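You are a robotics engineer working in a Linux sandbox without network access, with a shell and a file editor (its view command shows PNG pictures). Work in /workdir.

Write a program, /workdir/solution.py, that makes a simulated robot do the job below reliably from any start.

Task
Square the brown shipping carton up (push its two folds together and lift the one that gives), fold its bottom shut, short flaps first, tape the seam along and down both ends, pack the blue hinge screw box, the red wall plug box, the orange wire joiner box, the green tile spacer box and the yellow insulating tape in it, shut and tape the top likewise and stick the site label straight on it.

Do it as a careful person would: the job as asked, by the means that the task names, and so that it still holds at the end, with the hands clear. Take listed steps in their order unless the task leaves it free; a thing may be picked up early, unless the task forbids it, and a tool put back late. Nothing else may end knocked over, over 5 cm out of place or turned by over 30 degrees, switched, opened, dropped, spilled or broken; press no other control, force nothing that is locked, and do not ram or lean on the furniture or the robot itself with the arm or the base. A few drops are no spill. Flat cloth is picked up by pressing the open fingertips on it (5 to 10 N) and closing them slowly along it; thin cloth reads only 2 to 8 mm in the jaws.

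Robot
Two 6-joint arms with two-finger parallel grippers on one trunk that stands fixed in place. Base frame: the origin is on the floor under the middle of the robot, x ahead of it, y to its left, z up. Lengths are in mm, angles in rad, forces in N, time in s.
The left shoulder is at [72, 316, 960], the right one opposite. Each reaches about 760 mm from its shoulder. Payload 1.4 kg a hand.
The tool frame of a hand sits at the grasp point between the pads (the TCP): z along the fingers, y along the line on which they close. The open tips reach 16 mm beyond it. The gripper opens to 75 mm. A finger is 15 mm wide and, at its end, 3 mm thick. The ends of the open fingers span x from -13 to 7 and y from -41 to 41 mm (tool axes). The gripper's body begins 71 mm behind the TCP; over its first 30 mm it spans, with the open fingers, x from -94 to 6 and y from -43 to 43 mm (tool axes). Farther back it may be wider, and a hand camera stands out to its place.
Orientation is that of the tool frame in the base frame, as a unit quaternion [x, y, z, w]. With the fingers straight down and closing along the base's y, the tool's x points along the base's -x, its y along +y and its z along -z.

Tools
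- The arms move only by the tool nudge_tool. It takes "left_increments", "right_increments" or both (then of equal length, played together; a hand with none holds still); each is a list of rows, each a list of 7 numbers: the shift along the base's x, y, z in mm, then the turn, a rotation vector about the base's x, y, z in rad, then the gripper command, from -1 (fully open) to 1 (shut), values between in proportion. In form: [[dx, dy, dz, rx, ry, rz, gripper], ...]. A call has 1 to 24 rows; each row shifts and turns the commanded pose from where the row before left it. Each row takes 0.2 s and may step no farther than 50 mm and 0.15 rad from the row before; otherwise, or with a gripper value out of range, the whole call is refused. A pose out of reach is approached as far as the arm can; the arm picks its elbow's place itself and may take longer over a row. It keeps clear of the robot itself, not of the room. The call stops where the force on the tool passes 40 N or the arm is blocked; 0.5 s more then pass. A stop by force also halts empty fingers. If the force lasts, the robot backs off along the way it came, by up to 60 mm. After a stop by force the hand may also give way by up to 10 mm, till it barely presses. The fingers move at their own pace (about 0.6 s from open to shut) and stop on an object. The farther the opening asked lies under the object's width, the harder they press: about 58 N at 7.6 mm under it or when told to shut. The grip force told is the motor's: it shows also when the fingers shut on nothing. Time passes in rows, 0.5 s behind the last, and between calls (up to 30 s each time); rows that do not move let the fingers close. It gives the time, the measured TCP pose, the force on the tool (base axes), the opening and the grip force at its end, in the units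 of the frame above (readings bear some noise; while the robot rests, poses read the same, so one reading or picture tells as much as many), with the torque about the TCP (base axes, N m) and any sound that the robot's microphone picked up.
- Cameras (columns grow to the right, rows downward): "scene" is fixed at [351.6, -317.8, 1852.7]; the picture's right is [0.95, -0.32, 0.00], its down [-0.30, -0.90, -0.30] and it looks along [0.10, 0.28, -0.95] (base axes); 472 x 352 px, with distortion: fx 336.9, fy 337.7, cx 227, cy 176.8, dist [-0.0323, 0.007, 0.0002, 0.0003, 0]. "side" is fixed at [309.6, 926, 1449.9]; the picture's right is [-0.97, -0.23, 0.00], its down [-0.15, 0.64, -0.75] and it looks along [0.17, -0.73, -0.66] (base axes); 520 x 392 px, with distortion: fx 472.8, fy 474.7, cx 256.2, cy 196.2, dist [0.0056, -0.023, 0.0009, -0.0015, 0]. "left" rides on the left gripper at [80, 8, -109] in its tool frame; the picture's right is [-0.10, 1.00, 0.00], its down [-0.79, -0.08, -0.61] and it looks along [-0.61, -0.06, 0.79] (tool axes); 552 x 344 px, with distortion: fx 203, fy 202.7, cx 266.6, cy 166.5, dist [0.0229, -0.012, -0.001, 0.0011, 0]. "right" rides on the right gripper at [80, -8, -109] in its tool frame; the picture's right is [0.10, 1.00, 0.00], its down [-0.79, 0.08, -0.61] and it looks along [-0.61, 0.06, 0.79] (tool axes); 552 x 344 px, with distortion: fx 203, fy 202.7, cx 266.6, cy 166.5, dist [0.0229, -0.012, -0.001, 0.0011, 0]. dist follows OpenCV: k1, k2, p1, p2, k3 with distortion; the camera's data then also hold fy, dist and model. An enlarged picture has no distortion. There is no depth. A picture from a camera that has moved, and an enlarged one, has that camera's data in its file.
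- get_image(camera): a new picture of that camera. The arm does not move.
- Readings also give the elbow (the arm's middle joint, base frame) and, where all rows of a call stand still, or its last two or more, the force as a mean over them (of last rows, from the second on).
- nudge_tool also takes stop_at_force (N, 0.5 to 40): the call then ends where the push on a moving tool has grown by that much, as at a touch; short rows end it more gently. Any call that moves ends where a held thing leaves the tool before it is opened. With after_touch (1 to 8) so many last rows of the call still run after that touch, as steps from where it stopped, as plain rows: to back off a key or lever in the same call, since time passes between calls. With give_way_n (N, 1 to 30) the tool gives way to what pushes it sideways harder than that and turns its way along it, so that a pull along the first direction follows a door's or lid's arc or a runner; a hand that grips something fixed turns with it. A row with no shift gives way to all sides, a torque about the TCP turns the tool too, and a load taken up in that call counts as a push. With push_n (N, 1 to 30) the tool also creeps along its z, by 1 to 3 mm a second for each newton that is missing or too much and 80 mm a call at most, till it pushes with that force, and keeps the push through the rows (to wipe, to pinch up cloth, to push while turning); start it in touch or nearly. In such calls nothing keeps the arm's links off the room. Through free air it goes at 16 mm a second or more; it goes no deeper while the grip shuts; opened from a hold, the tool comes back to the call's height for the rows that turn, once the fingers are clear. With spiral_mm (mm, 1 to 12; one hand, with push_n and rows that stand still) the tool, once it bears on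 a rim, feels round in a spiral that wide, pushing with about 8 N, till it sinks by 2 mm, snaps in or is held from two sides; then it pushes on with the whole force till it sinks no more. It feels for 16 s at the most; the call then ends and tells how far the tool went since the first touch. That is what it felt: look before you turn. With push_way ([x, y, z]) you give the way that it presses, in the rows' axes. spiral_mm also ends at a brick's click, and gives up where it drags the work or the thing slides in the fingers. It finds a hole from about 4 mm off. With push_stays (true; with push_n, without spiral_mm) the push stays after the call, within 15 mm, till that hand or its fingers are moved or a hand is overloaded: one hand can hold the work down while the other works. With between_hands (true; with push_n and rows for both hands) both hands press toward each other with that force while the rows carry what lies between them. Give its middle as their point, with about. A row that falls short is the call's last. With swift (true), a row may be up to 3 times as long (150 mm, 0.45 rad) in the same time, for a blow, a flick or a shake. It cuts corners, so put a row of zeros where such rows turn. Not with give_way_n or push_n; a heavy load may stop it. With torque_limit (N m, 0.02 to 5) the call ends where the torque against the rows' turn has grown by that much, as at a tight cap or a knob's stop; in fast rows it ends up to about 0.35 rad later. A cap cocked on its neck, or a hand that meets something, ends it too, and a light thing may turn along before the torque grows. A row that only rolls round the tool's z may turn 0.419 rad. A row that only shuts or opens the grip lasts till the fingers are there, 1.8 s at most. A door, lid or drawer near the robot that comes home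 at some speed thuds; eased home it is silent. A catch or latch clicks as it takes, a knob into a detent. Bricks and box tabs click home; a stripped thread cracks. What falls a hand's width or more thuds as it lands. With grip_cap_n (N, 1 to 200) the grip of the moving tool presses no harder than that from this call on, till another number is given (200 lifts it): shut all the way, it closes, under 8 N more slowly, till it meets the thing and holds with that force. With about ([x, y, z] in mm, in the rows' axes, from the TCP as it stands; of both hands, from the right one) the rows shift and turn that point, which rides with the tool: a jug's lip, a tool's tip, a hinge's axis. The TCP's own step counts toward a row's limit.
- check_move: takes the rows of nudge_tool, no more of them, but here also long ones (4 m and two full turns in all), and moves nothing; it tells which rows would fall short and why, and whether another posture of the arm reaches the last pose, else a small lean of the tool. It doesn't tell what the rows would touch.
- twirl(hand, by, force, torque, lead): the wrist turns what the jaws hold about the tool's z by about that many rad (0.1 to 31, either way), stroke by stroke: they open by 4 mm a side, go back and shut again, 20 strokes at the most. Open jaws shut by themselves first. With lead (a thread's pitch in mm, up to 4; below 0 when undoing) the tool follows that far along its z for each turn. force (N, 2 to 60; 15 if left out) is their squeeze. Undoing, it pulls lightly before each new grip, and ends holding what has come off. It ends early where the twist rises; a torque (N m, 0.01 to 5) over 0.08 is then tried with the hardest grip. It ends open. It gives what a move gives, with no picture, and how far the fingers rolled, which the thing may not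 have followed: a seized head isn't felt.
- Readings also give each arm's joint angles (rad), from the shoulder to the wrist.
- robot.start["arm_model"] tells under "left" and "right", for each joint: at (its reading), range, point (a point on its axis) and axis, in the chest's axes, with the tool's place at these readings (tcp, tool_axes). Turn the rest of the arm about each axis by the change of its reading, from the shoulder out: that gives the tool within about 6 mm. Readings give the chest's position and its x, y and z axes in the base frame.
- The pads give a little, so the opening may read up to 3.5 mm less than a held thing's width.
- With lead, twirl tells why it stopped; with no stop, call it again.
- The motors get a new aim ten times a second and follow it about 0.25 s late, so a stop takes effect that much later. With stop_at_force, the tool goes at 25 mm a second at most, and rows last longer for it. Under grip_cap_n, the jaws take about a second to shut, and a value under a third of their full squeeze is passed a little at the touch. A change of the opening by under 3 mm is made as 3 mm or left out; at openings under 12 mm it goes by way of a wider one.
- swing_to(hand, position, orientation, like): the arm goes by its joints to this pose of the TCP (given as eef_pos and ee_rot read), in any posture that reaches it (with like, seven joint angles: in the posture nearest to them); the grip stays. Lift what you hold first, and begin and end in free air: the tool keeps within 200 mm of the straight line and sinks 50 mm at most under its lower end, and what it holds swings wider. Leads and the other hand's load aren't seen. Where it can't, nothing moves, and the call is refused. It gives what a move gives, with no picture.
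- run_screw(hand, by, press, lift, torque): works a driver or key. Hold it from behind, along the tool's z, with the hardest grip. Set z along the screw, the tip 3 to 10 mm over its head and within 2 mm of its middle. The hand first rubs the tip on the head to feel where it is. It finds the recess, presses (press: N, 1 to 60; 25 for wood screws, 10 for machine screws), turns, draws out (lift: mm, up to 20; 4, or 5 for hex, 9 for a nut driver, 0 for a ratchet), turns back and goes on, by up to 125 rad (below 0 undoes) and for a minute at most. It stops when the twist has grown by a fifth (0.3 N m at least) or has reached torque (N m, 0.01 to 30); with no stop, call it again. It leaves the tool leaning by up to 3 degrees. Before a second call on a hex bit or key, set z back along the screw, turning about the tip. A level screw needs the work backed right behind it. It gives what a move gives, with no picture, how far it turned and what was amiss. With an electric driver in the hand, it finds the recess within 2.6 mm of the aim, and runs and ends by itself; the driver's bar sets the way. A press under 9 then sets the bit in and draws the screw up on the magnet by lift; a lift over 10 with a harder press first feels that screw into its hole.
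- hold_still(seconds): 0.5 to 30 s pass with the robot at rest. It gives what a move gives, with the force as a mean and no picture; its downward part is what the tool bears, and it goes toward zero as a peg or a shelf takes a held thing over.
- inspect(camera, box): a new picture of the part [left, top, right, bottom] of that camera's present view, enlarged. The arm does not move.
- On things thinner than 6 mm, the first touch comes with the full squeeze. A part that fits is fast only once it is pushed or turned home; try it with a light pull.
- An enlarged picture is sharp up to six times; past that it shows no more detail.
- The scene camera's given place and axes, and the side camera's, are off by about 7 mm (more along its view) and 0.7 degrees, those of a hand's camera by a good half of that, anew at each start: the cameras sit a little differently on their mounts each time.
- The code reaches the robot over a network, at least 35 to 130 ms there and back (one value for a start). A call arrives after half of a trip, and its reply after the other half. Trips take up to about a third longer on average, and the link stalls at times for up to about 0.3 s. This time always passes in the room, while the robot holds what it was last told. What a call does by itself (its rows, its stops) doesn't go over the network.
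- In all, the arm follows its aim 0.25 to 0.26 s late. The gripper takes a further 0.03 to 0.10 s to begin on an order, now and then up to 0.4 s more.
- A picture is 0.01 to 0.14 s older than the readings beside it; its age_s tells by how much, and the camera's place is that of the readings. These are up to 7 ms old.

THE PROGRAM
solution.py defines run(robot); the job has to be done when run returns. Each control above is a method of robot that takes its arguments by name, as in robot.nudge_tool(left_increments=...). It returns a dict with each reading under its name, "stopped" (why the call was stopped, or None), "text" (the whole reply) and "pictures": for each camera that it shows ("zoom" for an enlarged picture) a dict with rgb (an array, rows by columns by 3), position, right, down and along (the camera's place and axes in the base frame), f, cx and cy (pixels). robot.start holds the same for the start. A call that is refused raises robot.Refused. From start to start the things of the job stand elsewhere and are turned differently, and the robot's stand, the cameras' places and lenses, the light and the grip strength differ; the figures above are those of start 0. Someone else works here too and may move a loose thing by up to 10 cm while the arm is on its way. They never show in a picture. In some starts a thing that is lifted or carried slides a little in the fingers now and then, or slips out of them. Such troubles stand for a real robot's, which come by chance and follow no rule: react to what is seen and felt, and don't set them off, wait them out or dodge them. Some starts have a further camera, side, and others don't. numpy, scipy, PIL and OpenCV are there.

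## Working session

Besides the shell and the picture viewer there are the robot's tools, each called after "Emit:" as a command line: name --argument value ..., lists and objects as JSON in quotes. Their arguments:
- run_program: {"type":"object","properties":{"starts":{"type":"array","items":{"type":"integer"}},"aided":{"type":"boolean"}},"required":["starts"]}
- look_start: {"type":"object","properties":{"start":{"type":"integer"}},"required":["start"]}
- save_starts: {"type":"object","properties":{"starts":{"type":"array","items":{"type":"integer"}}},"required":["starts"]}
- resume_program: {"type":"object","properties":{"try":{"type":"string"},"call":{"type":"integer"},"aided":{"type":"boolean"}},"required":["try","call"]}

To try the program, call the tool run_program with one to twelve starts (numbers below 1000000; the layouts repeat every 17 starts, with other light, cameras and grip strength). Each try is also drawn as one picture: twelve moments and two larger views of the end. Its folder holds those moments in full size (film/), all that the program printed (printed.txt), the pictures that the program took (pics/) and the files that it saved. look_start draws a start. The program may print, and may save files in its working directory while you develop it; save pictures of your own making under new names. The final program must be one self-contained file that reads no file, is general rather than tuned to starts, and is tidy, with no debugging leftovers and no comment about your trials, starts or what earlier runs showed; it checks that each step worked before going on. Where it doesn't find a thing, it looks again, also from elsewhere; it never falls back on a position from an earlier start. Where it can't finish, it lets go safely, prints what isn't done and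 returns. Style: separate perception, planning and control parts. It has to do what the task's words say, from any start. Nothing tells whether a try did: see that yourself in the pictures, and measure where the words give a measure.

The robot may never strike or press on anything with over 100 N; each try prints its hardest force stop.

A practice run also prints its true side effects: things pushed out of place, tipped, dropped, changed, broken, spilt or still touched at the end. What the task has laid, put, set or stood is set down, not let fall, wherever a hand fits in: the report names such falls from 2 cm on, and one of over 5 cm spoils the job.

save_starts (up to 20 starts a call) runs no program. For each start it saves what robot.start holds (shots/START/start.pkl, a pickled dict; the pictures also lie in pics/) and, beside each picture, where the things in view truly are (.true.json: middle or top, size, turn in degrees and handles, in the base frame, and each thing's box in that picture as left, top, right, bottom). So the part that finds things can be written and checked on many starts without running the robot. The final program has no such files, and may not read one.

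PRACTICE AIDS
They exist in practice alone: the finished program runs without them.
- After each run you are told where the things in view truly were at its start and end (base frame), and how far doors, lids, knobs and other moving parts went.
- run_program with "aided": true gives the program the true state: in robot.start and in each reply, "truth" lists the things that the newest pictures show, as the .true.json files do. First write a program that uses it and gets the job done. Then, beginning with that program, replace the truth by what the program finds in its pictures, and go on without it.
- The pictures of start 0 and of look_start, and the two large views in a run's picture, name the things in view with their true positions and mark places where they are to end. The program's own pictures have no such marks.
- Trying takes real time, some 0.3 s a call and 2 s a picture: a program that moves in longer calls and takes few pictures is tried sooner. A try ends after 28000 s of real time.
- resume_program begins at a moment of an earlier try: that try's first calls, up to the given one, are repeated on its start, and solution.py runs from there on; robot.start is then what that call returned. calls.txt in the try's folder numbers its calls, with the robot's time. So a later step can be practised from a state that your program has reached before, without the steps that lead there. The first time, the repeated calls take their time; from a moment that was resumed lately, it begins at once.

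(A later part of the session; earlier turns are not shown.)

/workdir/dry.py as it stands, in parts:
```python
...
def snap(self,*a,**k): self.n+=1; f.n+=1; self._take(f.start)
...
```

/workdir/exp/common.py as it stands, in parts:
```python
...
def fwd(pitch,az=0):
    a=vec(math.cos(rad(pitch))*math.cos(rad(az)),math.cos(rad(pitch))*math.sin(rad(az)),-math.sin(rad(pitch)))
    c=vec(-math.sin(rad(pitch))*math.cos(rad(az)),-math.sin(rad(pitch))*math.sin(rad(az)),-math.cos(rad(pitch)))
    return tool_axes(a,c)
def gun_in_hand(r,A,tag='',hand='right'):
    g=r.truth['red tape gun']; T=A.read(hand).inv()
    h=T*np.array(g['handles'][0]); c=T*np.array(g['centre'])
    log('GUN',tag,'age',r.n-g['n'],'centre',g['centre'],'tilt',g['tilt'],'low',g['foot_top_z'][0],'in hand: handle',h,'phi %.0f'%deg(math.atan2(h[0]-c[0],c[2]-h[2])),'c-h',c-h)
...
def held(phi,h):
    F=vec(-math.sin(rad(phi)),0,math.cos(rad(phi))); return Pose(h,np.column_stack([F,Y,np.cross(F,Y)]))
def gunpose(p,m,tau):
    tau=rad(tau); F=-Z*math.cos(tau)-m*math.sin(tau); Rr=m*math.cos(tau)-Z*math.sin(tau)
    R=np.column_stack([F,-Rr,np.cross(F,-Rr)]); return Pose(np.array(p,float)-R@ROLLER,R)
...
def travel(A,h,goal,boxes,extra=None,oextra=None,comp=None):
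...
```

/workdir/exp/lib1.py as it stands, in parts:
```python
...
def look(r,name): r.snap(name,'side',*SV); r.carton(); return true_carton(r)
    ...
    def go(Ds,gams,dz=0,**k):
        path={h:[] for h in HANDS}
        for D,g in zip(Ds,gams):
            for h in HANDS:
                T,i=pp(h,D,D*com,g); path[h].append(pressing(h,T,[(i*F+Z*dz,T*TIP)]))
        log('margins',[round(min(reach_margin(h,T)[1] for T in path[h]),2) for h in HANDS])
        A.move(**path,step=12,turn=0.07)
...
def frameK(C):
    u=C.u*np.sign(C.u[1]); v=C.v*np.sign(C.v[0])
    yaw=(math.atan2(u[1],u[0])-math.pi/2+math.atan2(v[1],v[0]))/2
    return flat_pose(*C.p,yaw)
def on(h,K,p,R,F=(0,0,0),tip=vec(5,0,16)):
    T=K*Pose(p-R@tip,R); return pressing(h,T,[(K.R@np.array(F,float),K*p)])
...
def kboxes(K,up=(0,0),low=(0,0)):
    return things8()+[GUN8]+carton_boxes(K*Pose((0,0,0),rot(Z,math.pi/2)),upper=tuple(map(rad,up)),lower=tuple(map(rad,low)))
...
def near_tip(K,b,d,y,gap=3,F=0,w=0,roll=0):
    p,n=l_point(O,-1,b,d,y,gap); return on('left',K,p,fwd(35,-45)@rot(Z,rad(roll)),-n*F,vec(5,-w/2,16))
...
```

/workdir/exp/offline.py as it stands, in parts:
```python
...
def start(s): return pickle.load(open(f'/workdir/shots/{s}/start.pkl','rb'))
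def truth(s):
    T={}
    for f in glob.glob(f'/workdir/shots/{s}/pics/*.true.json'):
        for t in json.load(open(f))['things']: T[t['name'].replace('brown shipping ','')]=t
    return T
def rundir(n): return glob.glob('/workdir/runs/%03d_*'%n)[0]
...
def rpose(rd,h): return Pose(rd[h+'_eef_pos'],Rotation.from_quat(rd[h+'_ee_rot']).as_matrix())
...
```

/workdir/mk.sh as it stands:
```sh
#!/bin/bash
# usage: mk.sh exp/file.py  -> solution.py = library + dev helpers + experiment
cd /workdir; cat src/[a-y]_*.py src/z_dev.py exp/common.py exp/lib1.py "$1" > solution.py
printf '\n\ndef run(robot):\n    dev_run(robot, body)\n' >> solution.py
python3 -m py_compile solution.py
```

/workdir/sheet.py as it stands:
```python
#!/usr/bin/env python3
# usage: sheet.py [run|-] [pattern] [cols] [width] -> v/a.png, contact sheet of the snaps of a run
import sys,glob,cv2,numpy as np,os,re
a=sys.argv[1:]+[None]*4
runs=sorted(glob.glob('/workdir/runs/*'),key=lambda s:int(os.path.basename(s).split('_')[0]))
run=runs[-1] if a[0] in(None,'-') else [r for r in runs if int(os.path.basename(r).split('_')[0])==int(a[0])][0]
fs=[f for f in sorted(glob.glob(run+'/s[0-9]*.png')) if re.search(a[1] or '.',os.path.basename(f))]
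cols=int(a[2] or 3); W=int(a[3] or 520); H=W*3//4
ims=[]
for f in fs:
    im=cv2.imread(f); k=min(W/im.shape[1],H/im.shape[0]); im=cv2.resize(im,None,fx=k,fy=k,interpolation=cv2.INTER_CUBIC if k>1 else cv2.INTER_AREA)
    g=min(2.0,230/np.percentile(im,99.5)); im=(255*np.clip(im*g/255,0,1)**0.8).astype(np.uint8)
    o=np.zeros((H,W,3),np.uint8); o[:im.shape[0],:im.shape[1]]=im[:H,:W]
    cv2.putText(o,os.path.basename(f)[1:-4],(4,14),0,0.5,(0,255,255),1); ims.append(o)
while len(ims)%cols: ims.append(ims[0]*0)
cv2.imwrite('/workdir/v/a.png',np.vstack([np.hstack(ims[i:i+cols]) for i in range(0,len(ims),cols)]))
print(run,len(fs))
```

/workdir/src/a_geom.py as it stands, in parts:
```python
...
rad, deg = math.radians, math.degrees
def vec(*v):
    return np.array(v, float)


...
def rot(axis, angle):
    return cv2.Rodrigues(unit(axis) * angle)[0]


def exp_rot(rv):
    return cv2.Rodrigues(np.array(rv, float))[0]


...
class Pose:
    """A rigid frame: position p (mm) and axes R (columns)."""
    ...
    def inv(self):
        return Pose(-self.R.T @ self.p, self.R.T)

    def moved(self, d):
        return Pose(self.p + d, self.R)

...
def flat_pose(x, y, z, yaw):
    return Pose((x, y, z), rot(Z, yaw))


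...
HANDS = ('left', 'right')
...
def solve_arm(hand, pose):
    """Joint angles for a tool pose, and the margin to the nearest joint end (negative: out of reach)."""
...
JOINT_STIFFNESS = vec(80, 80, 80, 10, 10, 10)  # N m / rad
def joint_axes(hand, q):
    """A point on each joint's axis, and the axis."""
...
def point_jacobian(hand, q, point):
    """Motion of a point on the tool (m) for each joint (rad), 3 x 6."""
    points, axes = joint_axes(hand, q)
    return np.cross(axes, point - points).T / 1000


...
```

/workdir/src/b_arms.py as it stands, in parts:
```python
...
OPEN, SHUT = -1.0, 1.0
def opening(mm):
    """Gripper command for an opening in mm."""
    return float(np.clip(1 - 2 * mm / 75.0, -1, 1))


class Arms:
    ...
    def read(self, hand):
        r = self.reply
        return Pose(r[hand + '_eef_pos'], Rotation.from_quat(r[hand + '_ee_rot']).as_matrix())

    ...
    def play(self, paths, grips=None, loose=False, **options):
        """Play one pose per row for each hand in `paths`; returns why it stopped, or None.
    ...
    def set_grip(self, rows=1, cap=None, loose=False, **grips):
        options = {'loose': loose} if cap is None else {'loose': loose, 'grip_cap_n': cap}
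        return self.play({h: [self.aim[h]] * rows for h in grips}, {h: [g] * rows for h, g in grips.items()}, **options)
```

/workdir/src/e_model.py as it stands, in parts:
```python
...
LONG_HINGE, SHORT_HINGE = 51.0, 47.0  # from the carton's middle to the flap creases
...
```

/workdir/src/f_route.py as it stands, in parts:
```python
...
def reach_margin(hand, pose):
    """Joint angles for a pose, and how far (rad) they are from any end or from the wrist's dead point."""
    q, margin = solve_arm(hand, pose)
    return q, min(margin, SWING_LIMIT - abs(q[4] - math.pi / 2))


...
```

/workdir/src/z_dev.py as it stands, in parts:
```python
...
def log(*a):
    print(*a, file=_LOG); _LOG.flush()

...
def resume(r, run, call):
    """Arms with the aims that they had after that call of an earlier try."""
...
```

```bash
cd /workdir && ./lg | cut -c1-200 && ./sheet.py - . 4 400
```

```text
CARTON carton [355.0, -26.0, 876.0] yaw -88.0 tilt 90 bbf=-0.1 bw=92.3 fbf=-0.1 lbf=63.7 ltf=-0 lw=87.7 rbf=69.2 rtf=0 rw=87.7
TRUE carton shear -2 [442. -26.5 876.2] x [-2.3 100. 0. ] z [0. 0. -100.] n 10 res 2.5
 #141 t199 nudge L [439.4 188.4 929.8] F[-1.9 -0. -0.2] w34.0 R [439.5 -114.3 991.3] F[1.1 -0.1 0.5] w0.0
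 travel right clear 31 -> 13 margin 0.22
 #142 t205 nudge L [439.6 188.4 930. ] F[-0.8 -0.2 -0.7] w34.0 R [389.4 -1.7 1000.8] F[-3.6 -0.6 0.1] w0.0
 #143 t206 nudge L [439.7 188.3 929.9] F[0. -0.1 -0.3] w34.0 R [391. 29.4 1000.7] F[-3.4 -1.3 -1.7] w0.0
 travel left clear 73 -> 22 margin 0.25
 #144 t209 nudge L [528.9 127. 1018.6] F[3.3 0.5 2. ] w34.0 R [391.2 29.2 1000.9] F[-1.5 -0.2 0.2] w0.0
 #145 t211 nudge L [527.7 74.6 992. ] F[1.5 0.5 1. ] w34.0 R [389.3 27.6 938. ] F[2.1 1.8 4.4] w0.0
CARTON carton [355.0, -25.0, 876.0] yaw -88.0 tilt 90 bbf=-0.3 bw=92.3 fbf=-0.7 ftf=0.9 lbf=96.7 ltf=-0 lw=87.7 rbf=100.9 rw=87.7
TRUE carton shear -2 [441.4 -25.3 876.1] x [-1.7 100. 0.2] z [-0.3 0.2 -100. ] n 10 res 2.2
 #147 t214 nudge L [527. 74.4 992.3] F[0.5 0.1 -0.1] w3.0 R [389.5 27.4 937.3] F[0.8 0.3 3.7] w0.0
 #148 t216 nudge L [504.3 74.2 985.6] F[3.1 0.6 11.5] w3.0 R [387.3 27. 936.4] F[1.5 -0.1 3.2] w0.0
CARTON carton [351.0, -25.0, 876.0] yaw -88.0 tilt 90 bbf=15.9 bw=92.1 fbf=-0.8 ftf=3.2 lbf=97.3 ltf=-0 lw=87.9 rbf=101.3 rw=87.9
TRUE carton shear -2 [438.1 -25.3 876.2] x [-1.6 100. 0.2] z [-0.2 0.2 -100. ] n 10 res 2.0
 #150 t218 nudge L [486.7 74.6 975.7] F[-0.2 -0.2 9.5] w3.0 R [388. 27. 936.1] F[0.4 -0.5 3.1] w0.0
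CARTON carton [353.0, -25.0, 876.0] yaw -89.0 tilt 90 bbf=36.3 bw=92 fbf=-0.8 ftf=2.3 lbf=97.6 ltf=-0 lw=88 rbf=101.4 rw=88
TRUE carton shear -2 [439.5 -25.3 876.2] x [-1.3 100. 0.2] z [-0.2 0.2 -100. ] n 10 res 1.9
 #152 t221 nudge L [486.6 74.6 975.4] F[-0.2 -0.2 9.8] w3.0 R [390.6 -79.2 1004.4] F[1.7 -0.5 1.2] w0.0
CARTON carton [353.0, -25.0, 876.0] yaw -89.0 tilt 90 bbf=36.4 btf=-0.6 bw=92.1 fbf=-1 lbf=83.4 ltf=-0 lw=87.9 rbf=88.5 rw=87.9
TRUE carton shear -2 [439.9 -25.7 876.2] x [-1.4 100. -0. ] z [0. -0. -100.] n 10 res 2.0
 #154 t223 nudge L [469.2 74.1 952.7] F[1.5 -1.3 6.6] w3.0 R [390.8 -79.5 1004.2] F[1.4 -0.2 0.3] w0.0
CARTON carton [355.0, -23.0, 876.0] yaw -89.0 tilt 90 bbf=64.2 btf=1 bw=92.3 fbf=-1 lbf=87.2 ltf=-0 lw=87.7 rbf=89.1 rw=87.7
TRUE carton shear -2 [441.3 -24.7 876.2] x [-0.8 100. -0.1] z [-0.1 -0.1 -100. ] n 10 res 2.4
 travel right clear 37 -> 23 margin 0.52
 #156 t227 nudge L [469. 73.9 952.4] F[-0.3 0.4 5.8] w3.0 R [481.7 -64.5 990.4] F[4. 0.7 1.2] w0.0
 #157 t229 nudge L [468.6 74.1 951.7] F[-0.4 -0.8 5.7] w3.0 R [485.4 -68.1 967.2] F[2.1 1.3 5.5] w0.0
CARTON carton [354.0, -23.0, 876.0] yaw -89.0 tilt 90 bbf=65 btf=0.8 bw=92.3 fbf=-1 lbf=87.3 ltf=-0 lw=87.7 rbf=89.1 rw=87.7
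TRUE carton shear -2 [441. -24.7 876.2] x [-0.6 100. -0. ] z [0. -0. -100.] n 10 res 2.3
 #159 t230 nudge L [470.6 73.5 957.2] F[-0.1 0. 0.4] w15.9 R [484.9 -69. 965.8] F[2.6 1.1 4.3] w0.0
 #160 t232 nudge L [447.3 130.2 969.2] F[1.5 -0.8 -0.2] w15.9 R [484.9 -69. 965.8] F[2.2 0.2 5.8] w0.0
CARTON carton [346.0, -23.0, 876.0] yaw -89.0 tilt 90 bbf=61.9 btf=-0.4 bw=92.3 fbf=-1.1 lbf=87 ltf=-0 lw=87.7 rbf=89.1 rw=87.7
TRUE carton shear -2 [432.9 -25.2 876.2] x [0.2 100. 0. ] z [0. 0. -100.] n 10 res 2.0
 #162 t234 nudge L [447.4 130.3 969. ] F[1.6 -1.1 -0.8] w15.9 R [477.1 -69.7 942.5] F[2.9 -0.8 15.2] w0.0
CARTON carton [345.0, -23.0, 876.0] yaw -89.0 tilt 90 bbf=90.3 btf=-0.9 bw=92.3 fbf=-1.1 lbf=90 lw=87.7 rbf=90 rw=87.7
TRUE carton shear -2 [432.1 -25.2 876.1] x [0.4 100. -0.2] z [0.2 -0.2 -100. ] n 9 res 1.9
 #164 t236 nudge L [446.3 130.5 968.4] F[0.9 -0. -0.1] w0.0 R [477.3 -69.8 942.6] F[2.2 0.2 13.9] w0.0
 travel left clear 43 -> 13 margin 0.99
 #165 t242 nudge L [316.6 -23.9 1018.1] F[-0.9 2. -0.1] w0.0 R [477.2 -69.8 942.6] F[2.6 0.5 14. ] w0.0
 #166 t243 nudge L [333.2 -23.6 1016.8] F[-1.6 0.5 0. ] w0.0 R [477.2 -69.9 942.6] F[2.7 0.1 12.8] w0.0
 #167 t245 nudge L [361.3 -19.4 1016.6] F[-4.1 -0.5 2.7] w0.0 R [481.8 -69.8 942.6] F[3.7 1.1 12. ] w0.0
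CARTON carton [350.0, -23.0, 876.0] yaw -89.0 tilt 90 bbf=90.3 btf=2.4 bw=92.3 fbf=13.5 lbf=90 rbf=90 rtf=0 rw=87.7
TRUE carton shear -2 [437.4 -25.3 876.1] x [0.5 100. -0.3] z [0.4 -0.3 -100. ] n 9 res 1.8
 #169 t246 nudge L [381.1 -15.6 1002.5] F[-4. 0.5 5.1] w0.0 R [483.7 -69.9 942.6] F[2.6 2.1 12.3] w0.0
CARTON carton [352.0, -23.0, 876.0] yaw -89.0 tilt 90 bbf=90.3 btf=3.7 bw=92.3 fbf=28.8 lbf=90 rbf=90 rtf=0 rw=87.7
TRUE carton shear -2 [439.4 -25.3 876.1] x [0.5 100. -0.3] z [0.4 -0.3 -100. ] n 9 res 1.8
 #171 t248 nudge L [399.3 -14.6 985.7] F[-3.3 -1.3 3.5] w0.0 R [483.6 -69.8 942.5] F[1.6 0.9 13.1] w0.0
CARTON carton [352.0, -23.0, 876.0] yaw -89.0 tilt 90 bbf=90.3 btf=3.7 bw=92.3 fbf=49.8 lbf=90 lw=87.7 rbf=90 rw=87.7
TRUE carton shear -2 [439.1 -25.2 876.1] x [0.4 100. -0.2] z [0.2 -0.2 -100. ] n 9 res 1.9
 #173 t249 nudge L [404.1 -11.3 965.3] F[0. -2.5 5.7] w0.0 R [481.4 -69.8 942.5] F[1.6 -1. 14.5] w0.0
CARTON carton [349.0, -23.0, 876.0] yaw -89.0 tilt 90 bbf=90.3 btf=1.8 bw=92.3 fbf=68.5 lbf=90 lw=87.7 rbf=90 rw=87.7
TRUE carton shear -2 [436.2 -25.2 876.1] x [0.2 100. -0.2] z [0.2 -0.2 -100. ] n 9 res 2.1
/workdir/runs/042_start8 13
```

View /workdir/v/a.png

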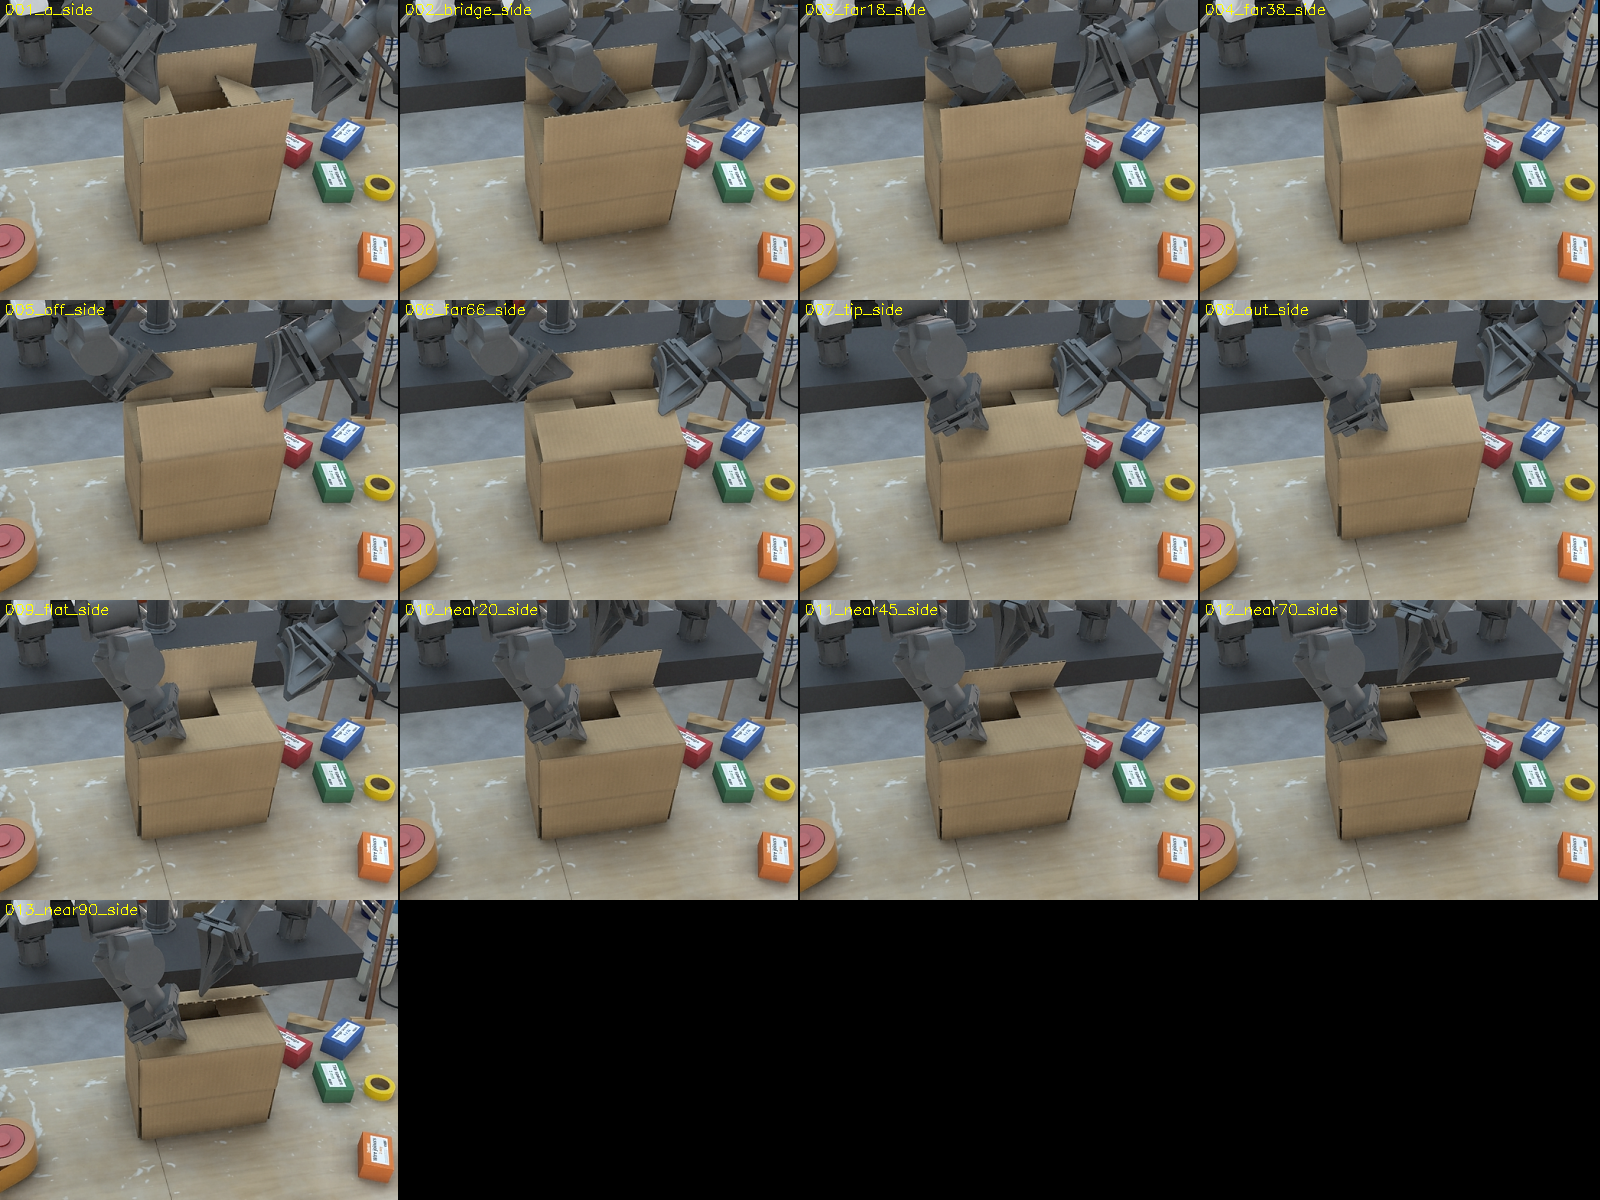

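```bash
cd /workdir && cat > /tmp/t.py <<'EOF'
exec(open('/workdir/exp/offline.py').read())
exec(open("/workdir/exp/common.py").read()); exec(open("/workdir/exp/lib1.py").read())
H=pickle.load(open(rundir(42)+'/hist.pkl','rb'))
K=flat_pose(432.1,-25.2,876.1,0)
for b,n in ((20,167),(45,169),(70,171),(90,173)):
    rep=[e for e in H if e[0]==n][0][3]
    T0=near_tip(K,b,72-b/15,-5+b/3,F=0); T=near_tip(K,b,72-b/15,-5+b/3,F=5); M=rpose(rep,'left')
    print(b,T0.p,T.p,M.p,'tip',M*vec(5,0,16),'cam',M*vec(88,8,-124),'dq',np.degrees(solve_arm('left',M)[0]-solve_arm('left',T)[0]),np.degrees(solve_arm('left',M)[0]))
EOF
python3 /tmp/t.py
```

```text
20 [ 359.5  -16.3 1007.8] [ 376.7   -6.6 1008.7] [ 361.3  -19.4 1016.6] tip [ 368.5  -26.6 1003.3] cam [ 259.8   94.1 1016.4] dq [ 1.1  0.  -2.8  4.1 -3.7  0.9] [ 47.1  -0.4 111.6  14.1  91.6   1.2]
45 [384.8  -8.  991.3] [390.8   6.  975.7] [ 381.1  -15.6 1002.5] tip [387.9 -23.  989.1] cam [ 282.   100.  1003.2] dq [ 1.4 -0.7 -4.1  2.9 -3.8  0.9] [ 43.6   2.8 111.4  11.6  87.2  -0.9]
70 [400.4   0.4 966.2] [392.2  16.5 937.2] [399.3 -14.6 985.7] tip [406.3 -22.6 972.8] cam [301.7 102.1 979.6] dq [ 1.1 -1.5 -4.4 -2.  -3.4  0.9] [ 40.9   5.2 114.4   3.7  84.   -2.2]
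90 [404.1   7.  943.4] [384.8  23.4 907.6] [404.1 -11.3 965.3] tip [411.2 -19.4 952.4] cam [306.3 105.2 958.2] dq [ 1.1 -1.7 -5.1 -3.6 -1.9  0.8] [ 40.    6.8 117.8  -1.6  83.3  -2.7]
```

```bash
cd /workdir && cat >> /tmp/t.py <<'EOF'
for n in (165,166,167,169,173):
    e=[e for e in H if e[0]==n][0]
    print(n,np.array(e[2]['left_increments']).sum(0), [l for l in e[3]['text'].split('\n') if not l.startswith(('right','chest'))][-8:])
EOF
python3 /tmp/t.py | cut -c1-700
```

```text
20 [ 359.5  -16.3 1007.8] [ 376.7   -6.6 1008.7] [ 361.3  -19.4 1016.6] tip [ 368.5  -26.6 1003.3] cam [ 259.8   94.1 1016.4] dq [ 1.1  0.  -2.8  4.1 -3.7  0.9] [ 47.1  -0.4 111.6  14.1  91.6   1.2]
45 [384.8  -8.  991.3] [390.8   6.  975.7] [ 381.1  -15.6 1002.5] tip [387.9 -23.  989.1] cam [ 282.   100.  1003.2] dq [ 1.4 -0.7 -4.1  2.9 -3.8  0.9] [ 43.6   2.8 111.4  11.6  87.2  -0.9]
70 [400.4   0.4 966.2] [392.2  16.5 937.2] [399.3 -14.6 985.7] tip [406.3 -22.6 972.8] cam [301.7 102.1 979.6] dq [ 1.1 -1.5 -4.4 -2.  -3.4  0.9] [ 40.9   5.2 114.4   3.7  84.   -2.2]
90 [404.1   7.  943.4] [384.8  23.4 907.6] [404.1 -11.3 965.3] tip [411.2 -19.4 952.4] cam [306.3 105.2 958.2] dq [ 1.1 -1.7 -5.1 -3.6 -1.9  0.8] [ 40.    6.8 117.8  -1.6  83.3  -2.7]
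165 [-129.  -155.8   48.9   -0.2    1.2    0.6   19. ] ['left_ee_rot: [0.344, 0.821, -0.178, 0.419]', 'left_wrist_force: [-0.9, 2.0, -0.1]', 'left_torque: [-0.01, -0.01, -0.04]', 'left_grip_width: 0.0', 'left_grip_force: 11.4', 'left_joint angles: [0.937, -0.096, 0.0, 2.019, 0.279, 1.684, 0.087]', 'left_elbow: [57.0, 304.0, 1223.1]', "left joints allow a turn about the tool's z of: [2.094, -1.92]"]
166 [19.  -0.1  0.   0.   0.   0.   3. ] ['left_ee_rot: [0.343, 0.824, -0.176, 0.416]', 'left_wrist_force: [-1.6, 0.5, 0.0]', 'left_torque: [0.0, 0.02, 0.01]', 'left_grip_width: 0.0', 'left_grip_force: 11.1', 'left_joint angles: [0.894, -0.054, 0.0, 1.981, 0.281, 1.651, 0.065]', 'left_elbow: [63.0, 296.0, 1224.0]', "left joints allow a turn about the tool's z of: [2.094, -1.92]"]
167 [41.7 16.  -3.5  0.  -0.   0.1  5. ] ['left_ee_rot: [0.341, 0.82, -0.177, 0.424]', 'left_wrist_force: [-4.1, -0.5, 2.7]', 'left_torque: [0.03, 0.01, -0.08]', 'left_grip_width: 0.0', 'left_grip_force: 11.0', 'left_joint angles: [0.822, -0.007, 0.0, 1.946, 0.248, 1.597, 0.021]', 'left_elbow: [72.2, 287.1, 1224.0]', "left joints allow a turn about the tool's z of: [2.094, -2.094]"]
169 [ 14.2  12.4 -33.1   0.    0.1  -0.    3. ] ['left_ee_rot: [0.347, 0.819, -0.186, 0.417]', 'left_wrist_force: [-4.0, 0.5, 5.1]', 'left_torque: [0.03, 0.09, -0.04]', 'left_grip_width: 0.0', 'left_grip_force: 11.3', 'left_joint angles: [0.761, 0.047, 0.0, 1.946, 0.199, 1.522, -0.017]', 'left_elbow: [84.0, 278.0, 1224.0]', "left joints allow a turn about the tool's z of: [2.094, -2.094]"]
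173 [ -7.4   6.9 -29.6   0.    0.   -0.    3. ] ['left_ee_rot: [0.345, 0.807, -0.201, 0.435]', 'left_wrist_force: [0.0, -2.5, 5.7]', 'left_torque: [-0.06, -0.05, -0.01]', 'left_grip_width: 0.0', 'left_grip_force: 11.0', 'left_joint angles: [0.698, 0.119, 0.0, 2.056, -0.028, 1.454, -0.047]', 'left_elbow: [99.1, 266.9, 1222.0]', "left joints allow a turn about the tool's z of: [1.92, -2.094]"]
```

```bash
cd /workdir && cat >> exp/offline.py <<'EOF'

def aims(run):
    """call -> (aims, reply, kw)"""
    H=pickle.load(open(rundir(run)+'/hist.pkl','rb')); out={}
    if H[0][0]==0: aim={h:Pose(*H[0][1][0][h]) for h in HANDS}
    else: st=start(8); aim={h:rpose(st,h) for h in HANDS}
    for e in H:
        if e[0]==0: continue
        n,name,kw,rep=e
        for h in HANDS:
            rows=kw.get(h+'_increments',[]) if name=='nudge_tool' else []
            for row in rows: aim[h]=Pose(aim[h].p+row[:3],exp_rot(row[3:6])@aim[h].R)
            if rows and (rep['stopped'] or h+' hand out of reach' in rep['text']): aim[h]=rpose(rep,h)
        if 'left_eef_pos' in rep: out[n]=(dict(aim),rep,kw)
    return out
EOF
cat > /tmp/t.py <<'EOF'
exec(open('/workdir/exp/offline.py').read())
for n,(aim,rep,kw) in aims(42).items():
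    if n<141: continue
    for h in HANDS:
        if h+'_increments' not in kw: continue
        q=np.delete(rep[h+'_joint angles'],2); qa=solve_arm(h,aim[h])[0]; M=rpose(rep,h)
        F=np.array(rep[h+'_wrist_force']); t=point_jacobian(h,q,M.p).T@F+joint_axes(h,q)[1]@np.array(rep[h+'_torque'])
        print(n,h[0],'dq',np.degrees(q-qa),'expected',np.degrees(t/JOINT_STIFFNESS),'dp',M.p-aim[h].p)
EOF
python3 /tmp/t.py
```

```text
141 l dq [ 1.1 -0.6 -1.2  1.1  1.8  1.2] expected [ 0.1  0.2  0.4  1.5 -0.   0.3] dp [ 0.6 -2.6  6.1]
142 r dq [-0.2 -0.2 -0.   0.1  0.2 -0.3] expected [ 0.6 -0.2  0.5  3.3 -1.6 -0.9] dp [ 0.7 -1.6  0.5]
143 r dq [-0.1 -0.1 -0.2  0.5  0.2 -0.3] expected [ 0.5  0.4  0.8  3.6 -0.1 -1.4] dp [-0.  -1.5  0.5]
144 l dq [ 0.2  1.1 -4.4  2.9  1.6  0.2] expected [-0.6 -0.5 -0.7 -3.7  0.  -0.7] dp [2.2 1.2 6.4]
145 l dq [ 0.3  1.2 -3.4  3.3  0.9 -0.1] expected [-0.4 -0.3 -0.4 -1.5  0.4 -0.1] dp [ 0.3 -1.3  3. ]
145 r dq [ 0.1 -1.1 -1.5 -0.3 -1.7 -0.1] expected [-0.  -1.3 -1.4 -3.8 -2.2  0.7] dp [ 4.4  6.2 19.1]
147 l dq [ 0.4  0.8 -2.7  2.5  0.9  0.2] expected [ 0.   0.   0.   0.  -0.3  0.3] dp [-0.4 -1.5  3.3]
148 l dq [ 0.1 -3.  -5.5 -5.8 -2.6 -0.5] expected [-0.8 -3.7 -3.3 -9.  -3.6 -0.6] dp [ 38.2 -15.2  68.4]
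150 l dq [ 0.6 -3.9 -3.8 -7.2 -2.4 -0.1] expected [ 0.  -3.  -2.6 -8.2 -3.3 -0.8] dp [ 31.5 -19.3  74.9]
152 r dq [-0.  -0.1  0.2 -0.1  0.2  0.2] expected [-0.4 -0.3 -0.5 -1.7 -0.4  0.4] dp [-0.4 -0.1 -0.8]
154 l dq [ 0.6 -3.9 -2.2 -5.2  0.5 -0.3] expected [ 0.1 -2.1 -2.1 -8.5 -0.6 -1.4] dp [ 19.6 -10.3  60.5]
156 r dq [ 0.2 -0.  -0.5  0.8 -0.2  0.1] expected [-0.4 -0.3 -0.8 -4.9  0.3  0.7] dp [-2.7  1.8  2. ]
157 r dq [-0.2 -1.1 -2.5 -2.7 -2.4  0.6] expected [ 0.  -1.8 -1.6 -4.6 -3.2  1.3] dp [16.8  9.9 27.8]
159 l dq [ 0.9 -1.8 -0.1  2.3  1.9  0.3] expected [-0.  -0.1 -0.1 -0.6  0.  -0.2] dp [-0.3 -1.7  4.9]
160 l dq [ 1.3 -1.3 -0.6  1.4  2.4  0.7] expected [ 0.   0.  -0.3 -0.6  0.8 -0.3] dp [ 2.2 -3.5  5.7]
162 r dq [-0.1 -4.2 -3.7 -5.  -6.5  1.9] expected [-0.7 -4.9 -3.8 -7.8 -6.7  2.3] dp [30.6 26.6 62.4]
164 l dq [ 1.3 -1.4 -0.3  1.3  2.5  0.7] expected [ 0.2  0.  -0.2 -0.4  0.1 -0. ] dp [ 1.2 -3.2  4.9]
165 l dq [-0.1  0.7 -2.5  2.6 -0.3  0.2] expected [-0.1 -0.1  0.3  2.2  0.4 -0.3] dp [ 0.5 -1.8  5.7]
166 l dq [ 0.3  0.6 -2.4  3.2  0.1  0.5] expected [ 0.3 -0.   0.2  1.5 -0.8  0.3] dp [-1.9 -1.3  4.4]
167 l dq [ 1.3  0.1 -3.   4.3 -3.2  1.3] expected [ 1.1 -0.9 -0.4 -0.  -3.5  0.5] dp [-15.4 -13.2   7.8]
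169 l dq [ 1.6 -0.7 -4.   2.7 -3.3  1.2] expected [ 0.8 -1.6 -1.  -1.2 -2.8  0.7] dp [ -9.9 -21.8  26.7]
171 l dq [ 1.3 -1.5 -4.4 -1.9 -2.8  1.2] expected [ 1.1 -1.2 -0.8 -2.4 -3.7  1. ] dp [  6.9 -31.3  48.4]
173 l dq [ 1.3 -1.6 -5.1 -3.7 -1.5  1.2] expected [ 0.6 -1.9 -2.  -7.7 -2.1  0.4] dp [ 19.1 -34.9  57.7]
```

```bash
cd /workdir && cat exp/g2.py exp/g3.py; ls runs/011*/ runs/012*/ | head -80; ls v
```

```text
def body(r):
    A=resume(r,10,22)
    R=fwd(90,2); p=vec(376,-413,766)
    A.go('right',Pose(p,R),step=10)
    A.set_grip(right=SHUT,cap=9,rows=3)
    log(A.reply['right_grip_force'])
    for z,pi in ((800,90),(860,85),(930,75),(990,65),(1060,55),(1060,35),(1060,15)):
        A.go('right',Pose((376+(z-766)*0.1,-400,z),fwd(pi,2)),step=12,turn=0.06)
        r.snap('p%d_%d'%(z,pi),'side',(450,-400,900),700); gun_in_hand(r,A,(z,pi)); log(A.reply['right_grip_force'])
    A.set_grip(right=SHUT,cap=200,rows=3)
    r.snap('end','right'); gun_in_hand(r,A)
def body(r):
    A=resume(r,11,40)
    H=held(-61,(21.6,0.5,21.6)); m=-Y
    def g(p,tau,F=(0,0,0),tag=None,step=15):
        A.go('right',gun_aim(H,p,m,tau,F),step=step,turn=0.06)
        log('   roller',A.read('right')*H*ROLLER,'torque',np.array(A.reply['right_torque'])*1000)
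        if tag: r.snap(tag,'side',p,350); gun_in_hand(r,A,tag)
    A.set_grip(left=SHUT)
    aL=(0.5,-0.5,-1)
    A.move(left=[tip_pose((400,100,850),aL),tip_pose((400,100,765),aL)])
    A.go('left',tp('left',(400,100,753),aL,(0,0,-8)),step=5)
    g((470,-380,830),0,step=25); g((470,-20,800),0,step=25); g((470,-20,775),0,tag='above')
    g((470,-20,765),0,(0,0,-2),tag='p2',step=4)
    g((470,-60,765),0,(0,0,-2),tag='m2',step=8)
    g((470,-60,765),0,(0,0,-8),step=4)
    g((470,-120,765),0,(0,-2,-8),tag='m8',step=8)
    g((470,-170,765),20,(0,-2,-8),tag='m8t',step=8)
    g((470,-200,800),20,(0,-2,0),tag='up',step=8)
    g((470,-230,765),10,(0,-2,-6),tag='down',step=8)
    for t in (-20,-35,-50): g((470,-230,765),t,(0,-1,-6),tag='t%d'%t,step=12)
    g((470,-240,810),-30,tag='off',step=8)
runs/011_start8/:
calls.txt
film
film.png
hist.pkl
log.txt
pics
printed.txt
s001_p800_90_side.pkl
s001_p800_90_side.png
s002_p860_85_side.pkl
s002_p860_85_side.png
s003_p930_75_side.pkl
s003_p930_75_side.png
s004_p990_65_side.pkl
s004_p990_65_side.png
s005_p1060_55_side.pkl
s005_p1060_55_side.png
s006_p1060_35_side.pkl
s006_p1060_35_side.png
s007_p1060_15_side.pkl
s007_p1060_15_side.png
s008_end_right.pkl
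s008_end_right.png
solution.py

runs/012_start8/:
calls.txt
film
film.png
hist.pkl
log.txt
pics
printed.txt
s001_above_side.pkl
s001_above_side.png
s002_p2_side.pkl
s002_p2_side.png
s003_m2_side.pkl
s003_m2_side.png
s004_m8_side.pkl
s004_m8_side.png
s005_m8t_side.pkl
s005_m8t_side.png
s006_up_side.pkl
s006_up_side.png
s007_down_side.pkl
s007_down_side.png
s008_t-20_side.pkl
s008_t-20_side.png
s009_t-35_side.pkl
s009_t-35_side.png
s010_t-50_side.pkl
s010_t-50_side.png
s011_off_side.pkl
s011_off_side.png
solution.py
a.png
all_scene.png
all_side.png
b.png
s0_left.png
s0_right.png
s0_scene.png
s0_side.png
```

```bash
cd /workdir && ./sheet.py 12 'above|m8_|t-35|off' 2 760
```

```text
/workdir/runs/012_start8 4
```

View /workdir/v/a.png

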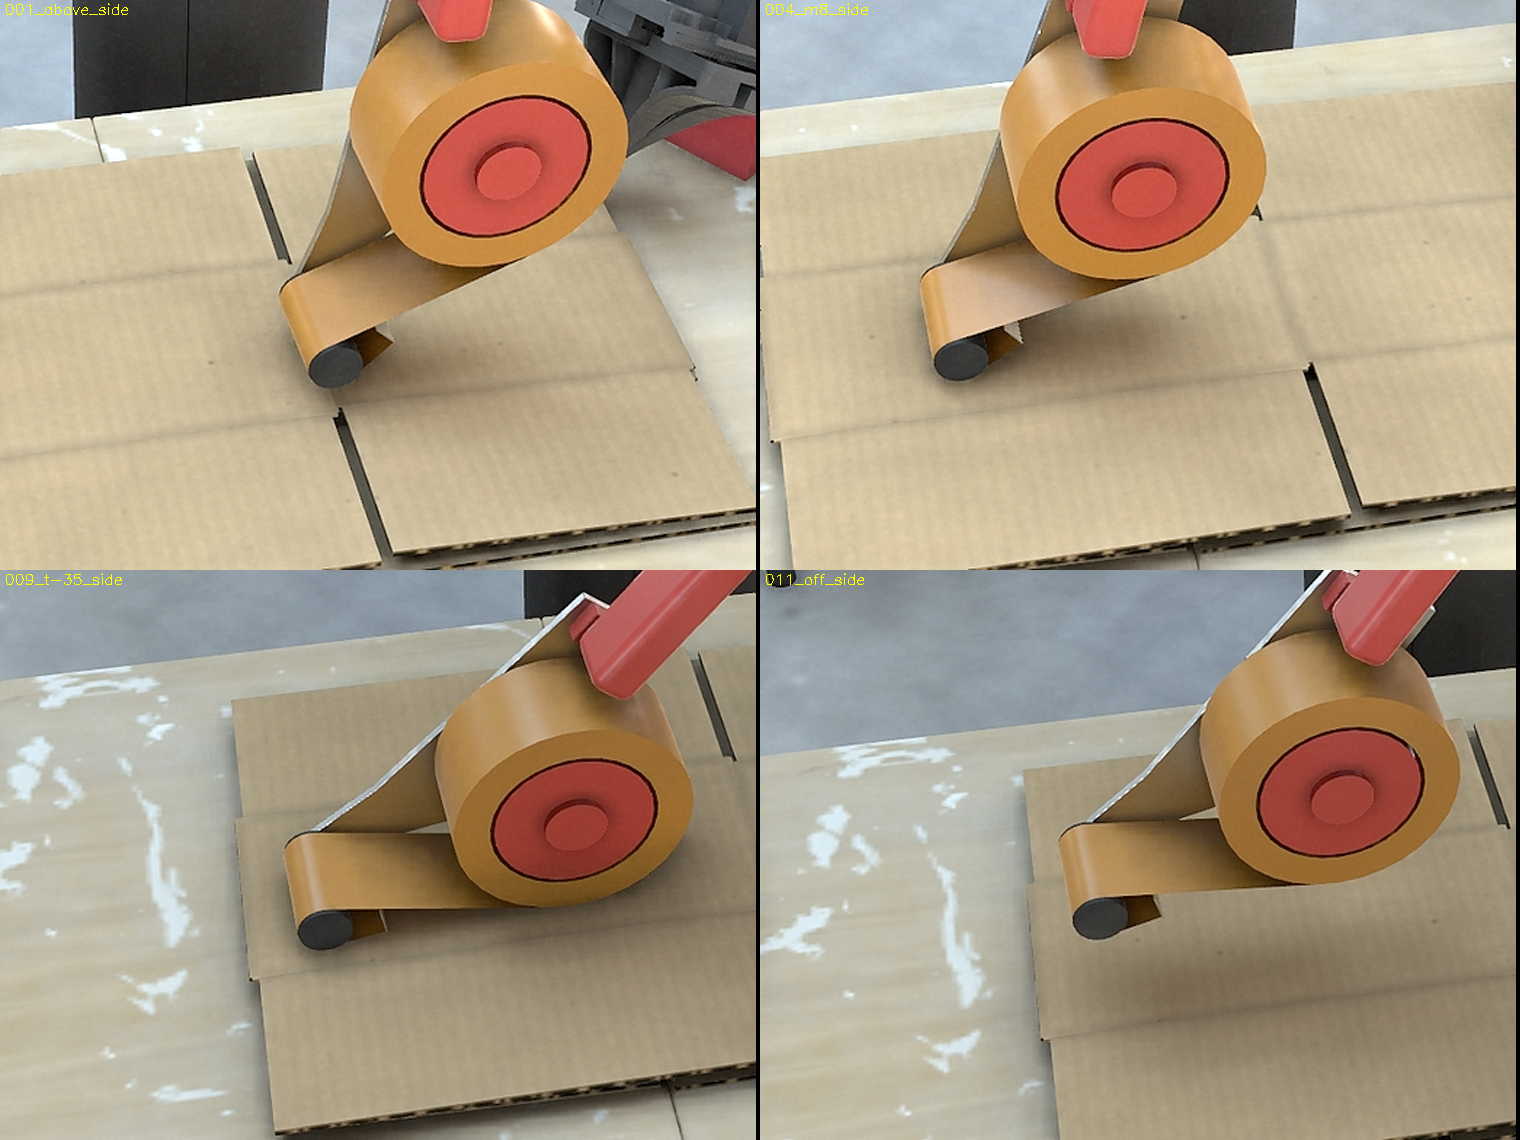

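```bash
cd /workdir && cat > /tmp/t.py <<'EOF'
exec(open('/workdir/exp/offline.py').read())
exec(open("/workdir/exp/common.py").read()); exec(open("/workdir/exp/lib1.py").read())
top=LONG_HINGE+2
def path(t1): return [((0,135.5,top-45),t1),((0,135.5,top),t1),((0,124,top+12),t1),((0,0,top+12),10),((0,-124,top+12),30),((0,-135.5,top),60),((0,-135.5,top-45),62),((0,-135.5,top-60),40)]
for phi in (-45,-61,-75,-90):
  for s in (30,):
    F=vec(-math.sin(rad(phi)),0,math.cos(rad(phi))); H=held(phi,F*s+vec(0,0,5))
    for (x,y,yaw) in ((436,-25,0),(450,-60,0),(450,-100,0),(450,-25,15),(450,-25,30),(420,-60,15)):
        K=flat_pose(x,y,876,rad(yaw))
        print(phi,s,(x,y,yaw),np.round([reach_margin('right',K*gunpose(p,-Y,t)*H.inv())[1] for p,t in path(5)],2).tolist())
EOF
python3 /tmp/t.py
```

```text
-45 30 (436, -25, 0) [-0.78, -1.07, -1.09, -0.34, 0.42, 0.32, 0.29, 0.73]
-45 30 (450, -60, 0) [-0.64, -0.92, -0.95, -0.28, 0.36, 0.3, 0.27, 0.68]
-45 30 (450, -100, 0) [-0.44, -0.72, -0.75, -0.18, 0.28, 0.27, 0.24, 0.61]
-45 30 (450, -25, 15) [-0.5, -0.79, -0.82, -0.34, -0.16, 0.09, 0.25, 0.52]
-45 30 (450, -25, 30) [-0.23, -0.51, -0.57, -0.37, -0.69, -1.07, -0.94, -0.47]
-45 30 (420, -60, 15) [-0.25, -0.53, -0.57, -0.15, 0.04, -0.26, 0.03, 0.41]
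-61 30 (436, -25, 0) [-0.35, -0.61, -0.62, 0.51, 0.87, 0.45, 0.41, 0.85]
-61 30 (450, -60, 0) [-0.2, -0.46, -0.47, 0.58, 0.86, 0.39, 0.36, 0.76]
-61 30 (450, -100, 0) [0.37, -0.26, -0.28, 0.63, 0.83, 0.32, 0.3, 0.66]
-61 30 (450, -25, 15) [0.31, -0.28, -0.31, 0.63, 0.81, 0.35, 0.33, 0.66]
-61 30 (450, -25, 30) [0.78, 0.38, 0.27, 0.63, 0.18, -0.19, 0.22, 0.51]
-61 30 (420, -60, 15) [0.7, 0.23, 0.12, 0.68, 0.76, 0.27, 0.24, 0.56]
-75 30 (436, -25, 0) [0.46, -0.18, -0.19, 0.71, 1.11, 0.66, 0.56, 0.71]
-75 30 (450, -60, 0) [0.53, 0.31, 0.28, 0.81, 1.17, 0.59, 0.56, 0.78]
-75 30 (450, -100, 0) [0.57, 0.57, 0.59, 0.91, 1.05, 0.49, 0.47, 0.79]
-75 30 (450, -25, 15) [0.72, 0.62, 0.59, 1.09, 1.0, 0.53, 0.51, 0.78]
-75 30 (450, -25, 30) [0.99, 0.97, 0.92, 1.12, 0.74, 0.38, 0.37, 0.58]
-75 30 (420, -60, 15) [0.7, 0.7, 0.72, 1.12, 0.87, 0.41, 0.4, 0.66]
-90 30 (436, -25, 0) [0.35, 0.35, 0.36, 0.57, 0.85, 0.49, 0.35, 0.47]
-90 30 (450, -60, 0) [0.42, 0.42, 0.43, 0.68, 0.88, 0.58, 0.46, 0.53]
-90 30 (450, -100, 0) [0.46, 0.46, 0.48, 0.78, 0.89, 0.67, 0.55, 0.57]
-90 30 (450, -25, 15) [0.63, 0.63, 0.65, 0.99, 1.06, 0.79, 0.62, 0.79]
-90 30 (450, -25, 30) [0.92, 0.92, 0.95, 1.21, 0.87, 0.62, 0.61, 0.75]
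-90 30 (420, -60, 15) [0.6, 0.6, 0.62, 1.01, 0.98, 0.66, 0.61, 0.73]
```

```bash
cd /workdir && cat >> exp/lib1.py <<'EOF'
def holdK(K,y,F,w=54,roll=0,dz=0,pitch=35,az=-45,x=0):
    R=fwd(pitch,az)@rot(Z,rad(roll))
    return on('left',K,vec(x,y,LONG_HINGE+2+dz),R,(0,0,-F),vec(7,0,16))
def take_gun(r,A,boxes,end=-12):
    g=r.truth['red tape gun']; h=np.array(g['handles'][0],float); c=np.array(g['centre'],float)
    yaw=math.atan2(*(c-h)[1::-1])-math.atan2(17.7,93.7); f=vec(math.cos(yaw),math.sin(yaw),0)
    G=Pose(vec(*(h-f*24)[:2],766),fwd(90,deg(yaw))); log('gun',h,deg(yaw))
    A.set_grip(right=opening(42)); travel(A,'right',G.moved(Z*70),boxes)
    A.go('right',G,step=12); A.set_grip(right=SHUT,cap=9,rows=4)
    P=[Pose((G.p[0]+dx,G.p[1]+10,z),fwd(pi,0)) for dx,z,pi in ((3,800,90),(10,860,85),(16,930,75),(25,990,65),(50,1060,55),(90,1070,30),(130,1080,end))]
    log([round(reach_margin('right',p)[1],2) for p in P])
    A.go('right',P,step=12,turn=0.06); A.set_grip(right=SHUT,cap=200,rows=3)
    r.snap('gun','side',(450,-400,950),600); gun_in_hand(r,A)
EOF
cat > exp/h1.py <<'EOF'
def body(r):
    A=resume(r,42,173)
    K=frameK(look(r,'a'))
    A.go('left',near_tip(K,90,66,25,F=11),step=15); look(r,'n')
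    ws=np.linspace(0,54,5)[1:]; R=fwd(35,-45); lag=vec(-21,25,0)
    P=[holdK(K,25+0.35*(w+3),10,roll=-6,x=-21+0.35*(w+3),dz=w/20) for w in ws]
    log('rolled tips',[(P[-1].R@vec(7,s*28,16))[2] for s in(1,-1)])
    A.play({'left':P},{'left':[opening(w) for w in ws]},loose=True)
    A.go('left',holdK(K,45,18),step=15); look(r,'both')
    A.go('right',A.read('right').moved(vec(0,-60,70))); look(r,'alone')
    A.go('left',holdK(K,45,12),step=15); look(r,'12N')
    r.snap('sc'); take_gun(r,A,kboxes(K,(90,90)))
EOF
./mk.sh exp/h1.py && ./dry.py 42 173 -v; grep rolled /tmp/dry/log.txt
```

```text
#175 l 0.97 arms gap 62 trunk 65
#177 l 0.99 arms gap 68 trunk 65
#178 l 0.95 arms gap 87 trunk 65
#180 r 0.57 arms gap 181 trunk 66
#182 l 0.96 arms gap 156 trunk 66
#185 r 0.57 arms gap 156 trunk 66
#186 r 0.42 arms gap 349 trunk 67
#187 r 0.46 arms gap 345 trunk 63
#188 r 0.66 arms gap 345 trunk 63
#189 r 0.37 arms gap 360 trunk 75
#190 r 0.33 arms gap 352 trunk 76
#191 r 0.48 arms gap 349 trunk 76
#192 r 0.48 arms gap 349 trunk 76
dry done at 193 t 275
rolled tips [np.float64(-19.779877016880157), np.float64(-13.76994413037574)]
```

```bash
cd /workdir && sed -i 's/roll=-6/roll=6/' exp/h1.py && ./mk.sh exp/h1.py
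```

```text
(no output)
```

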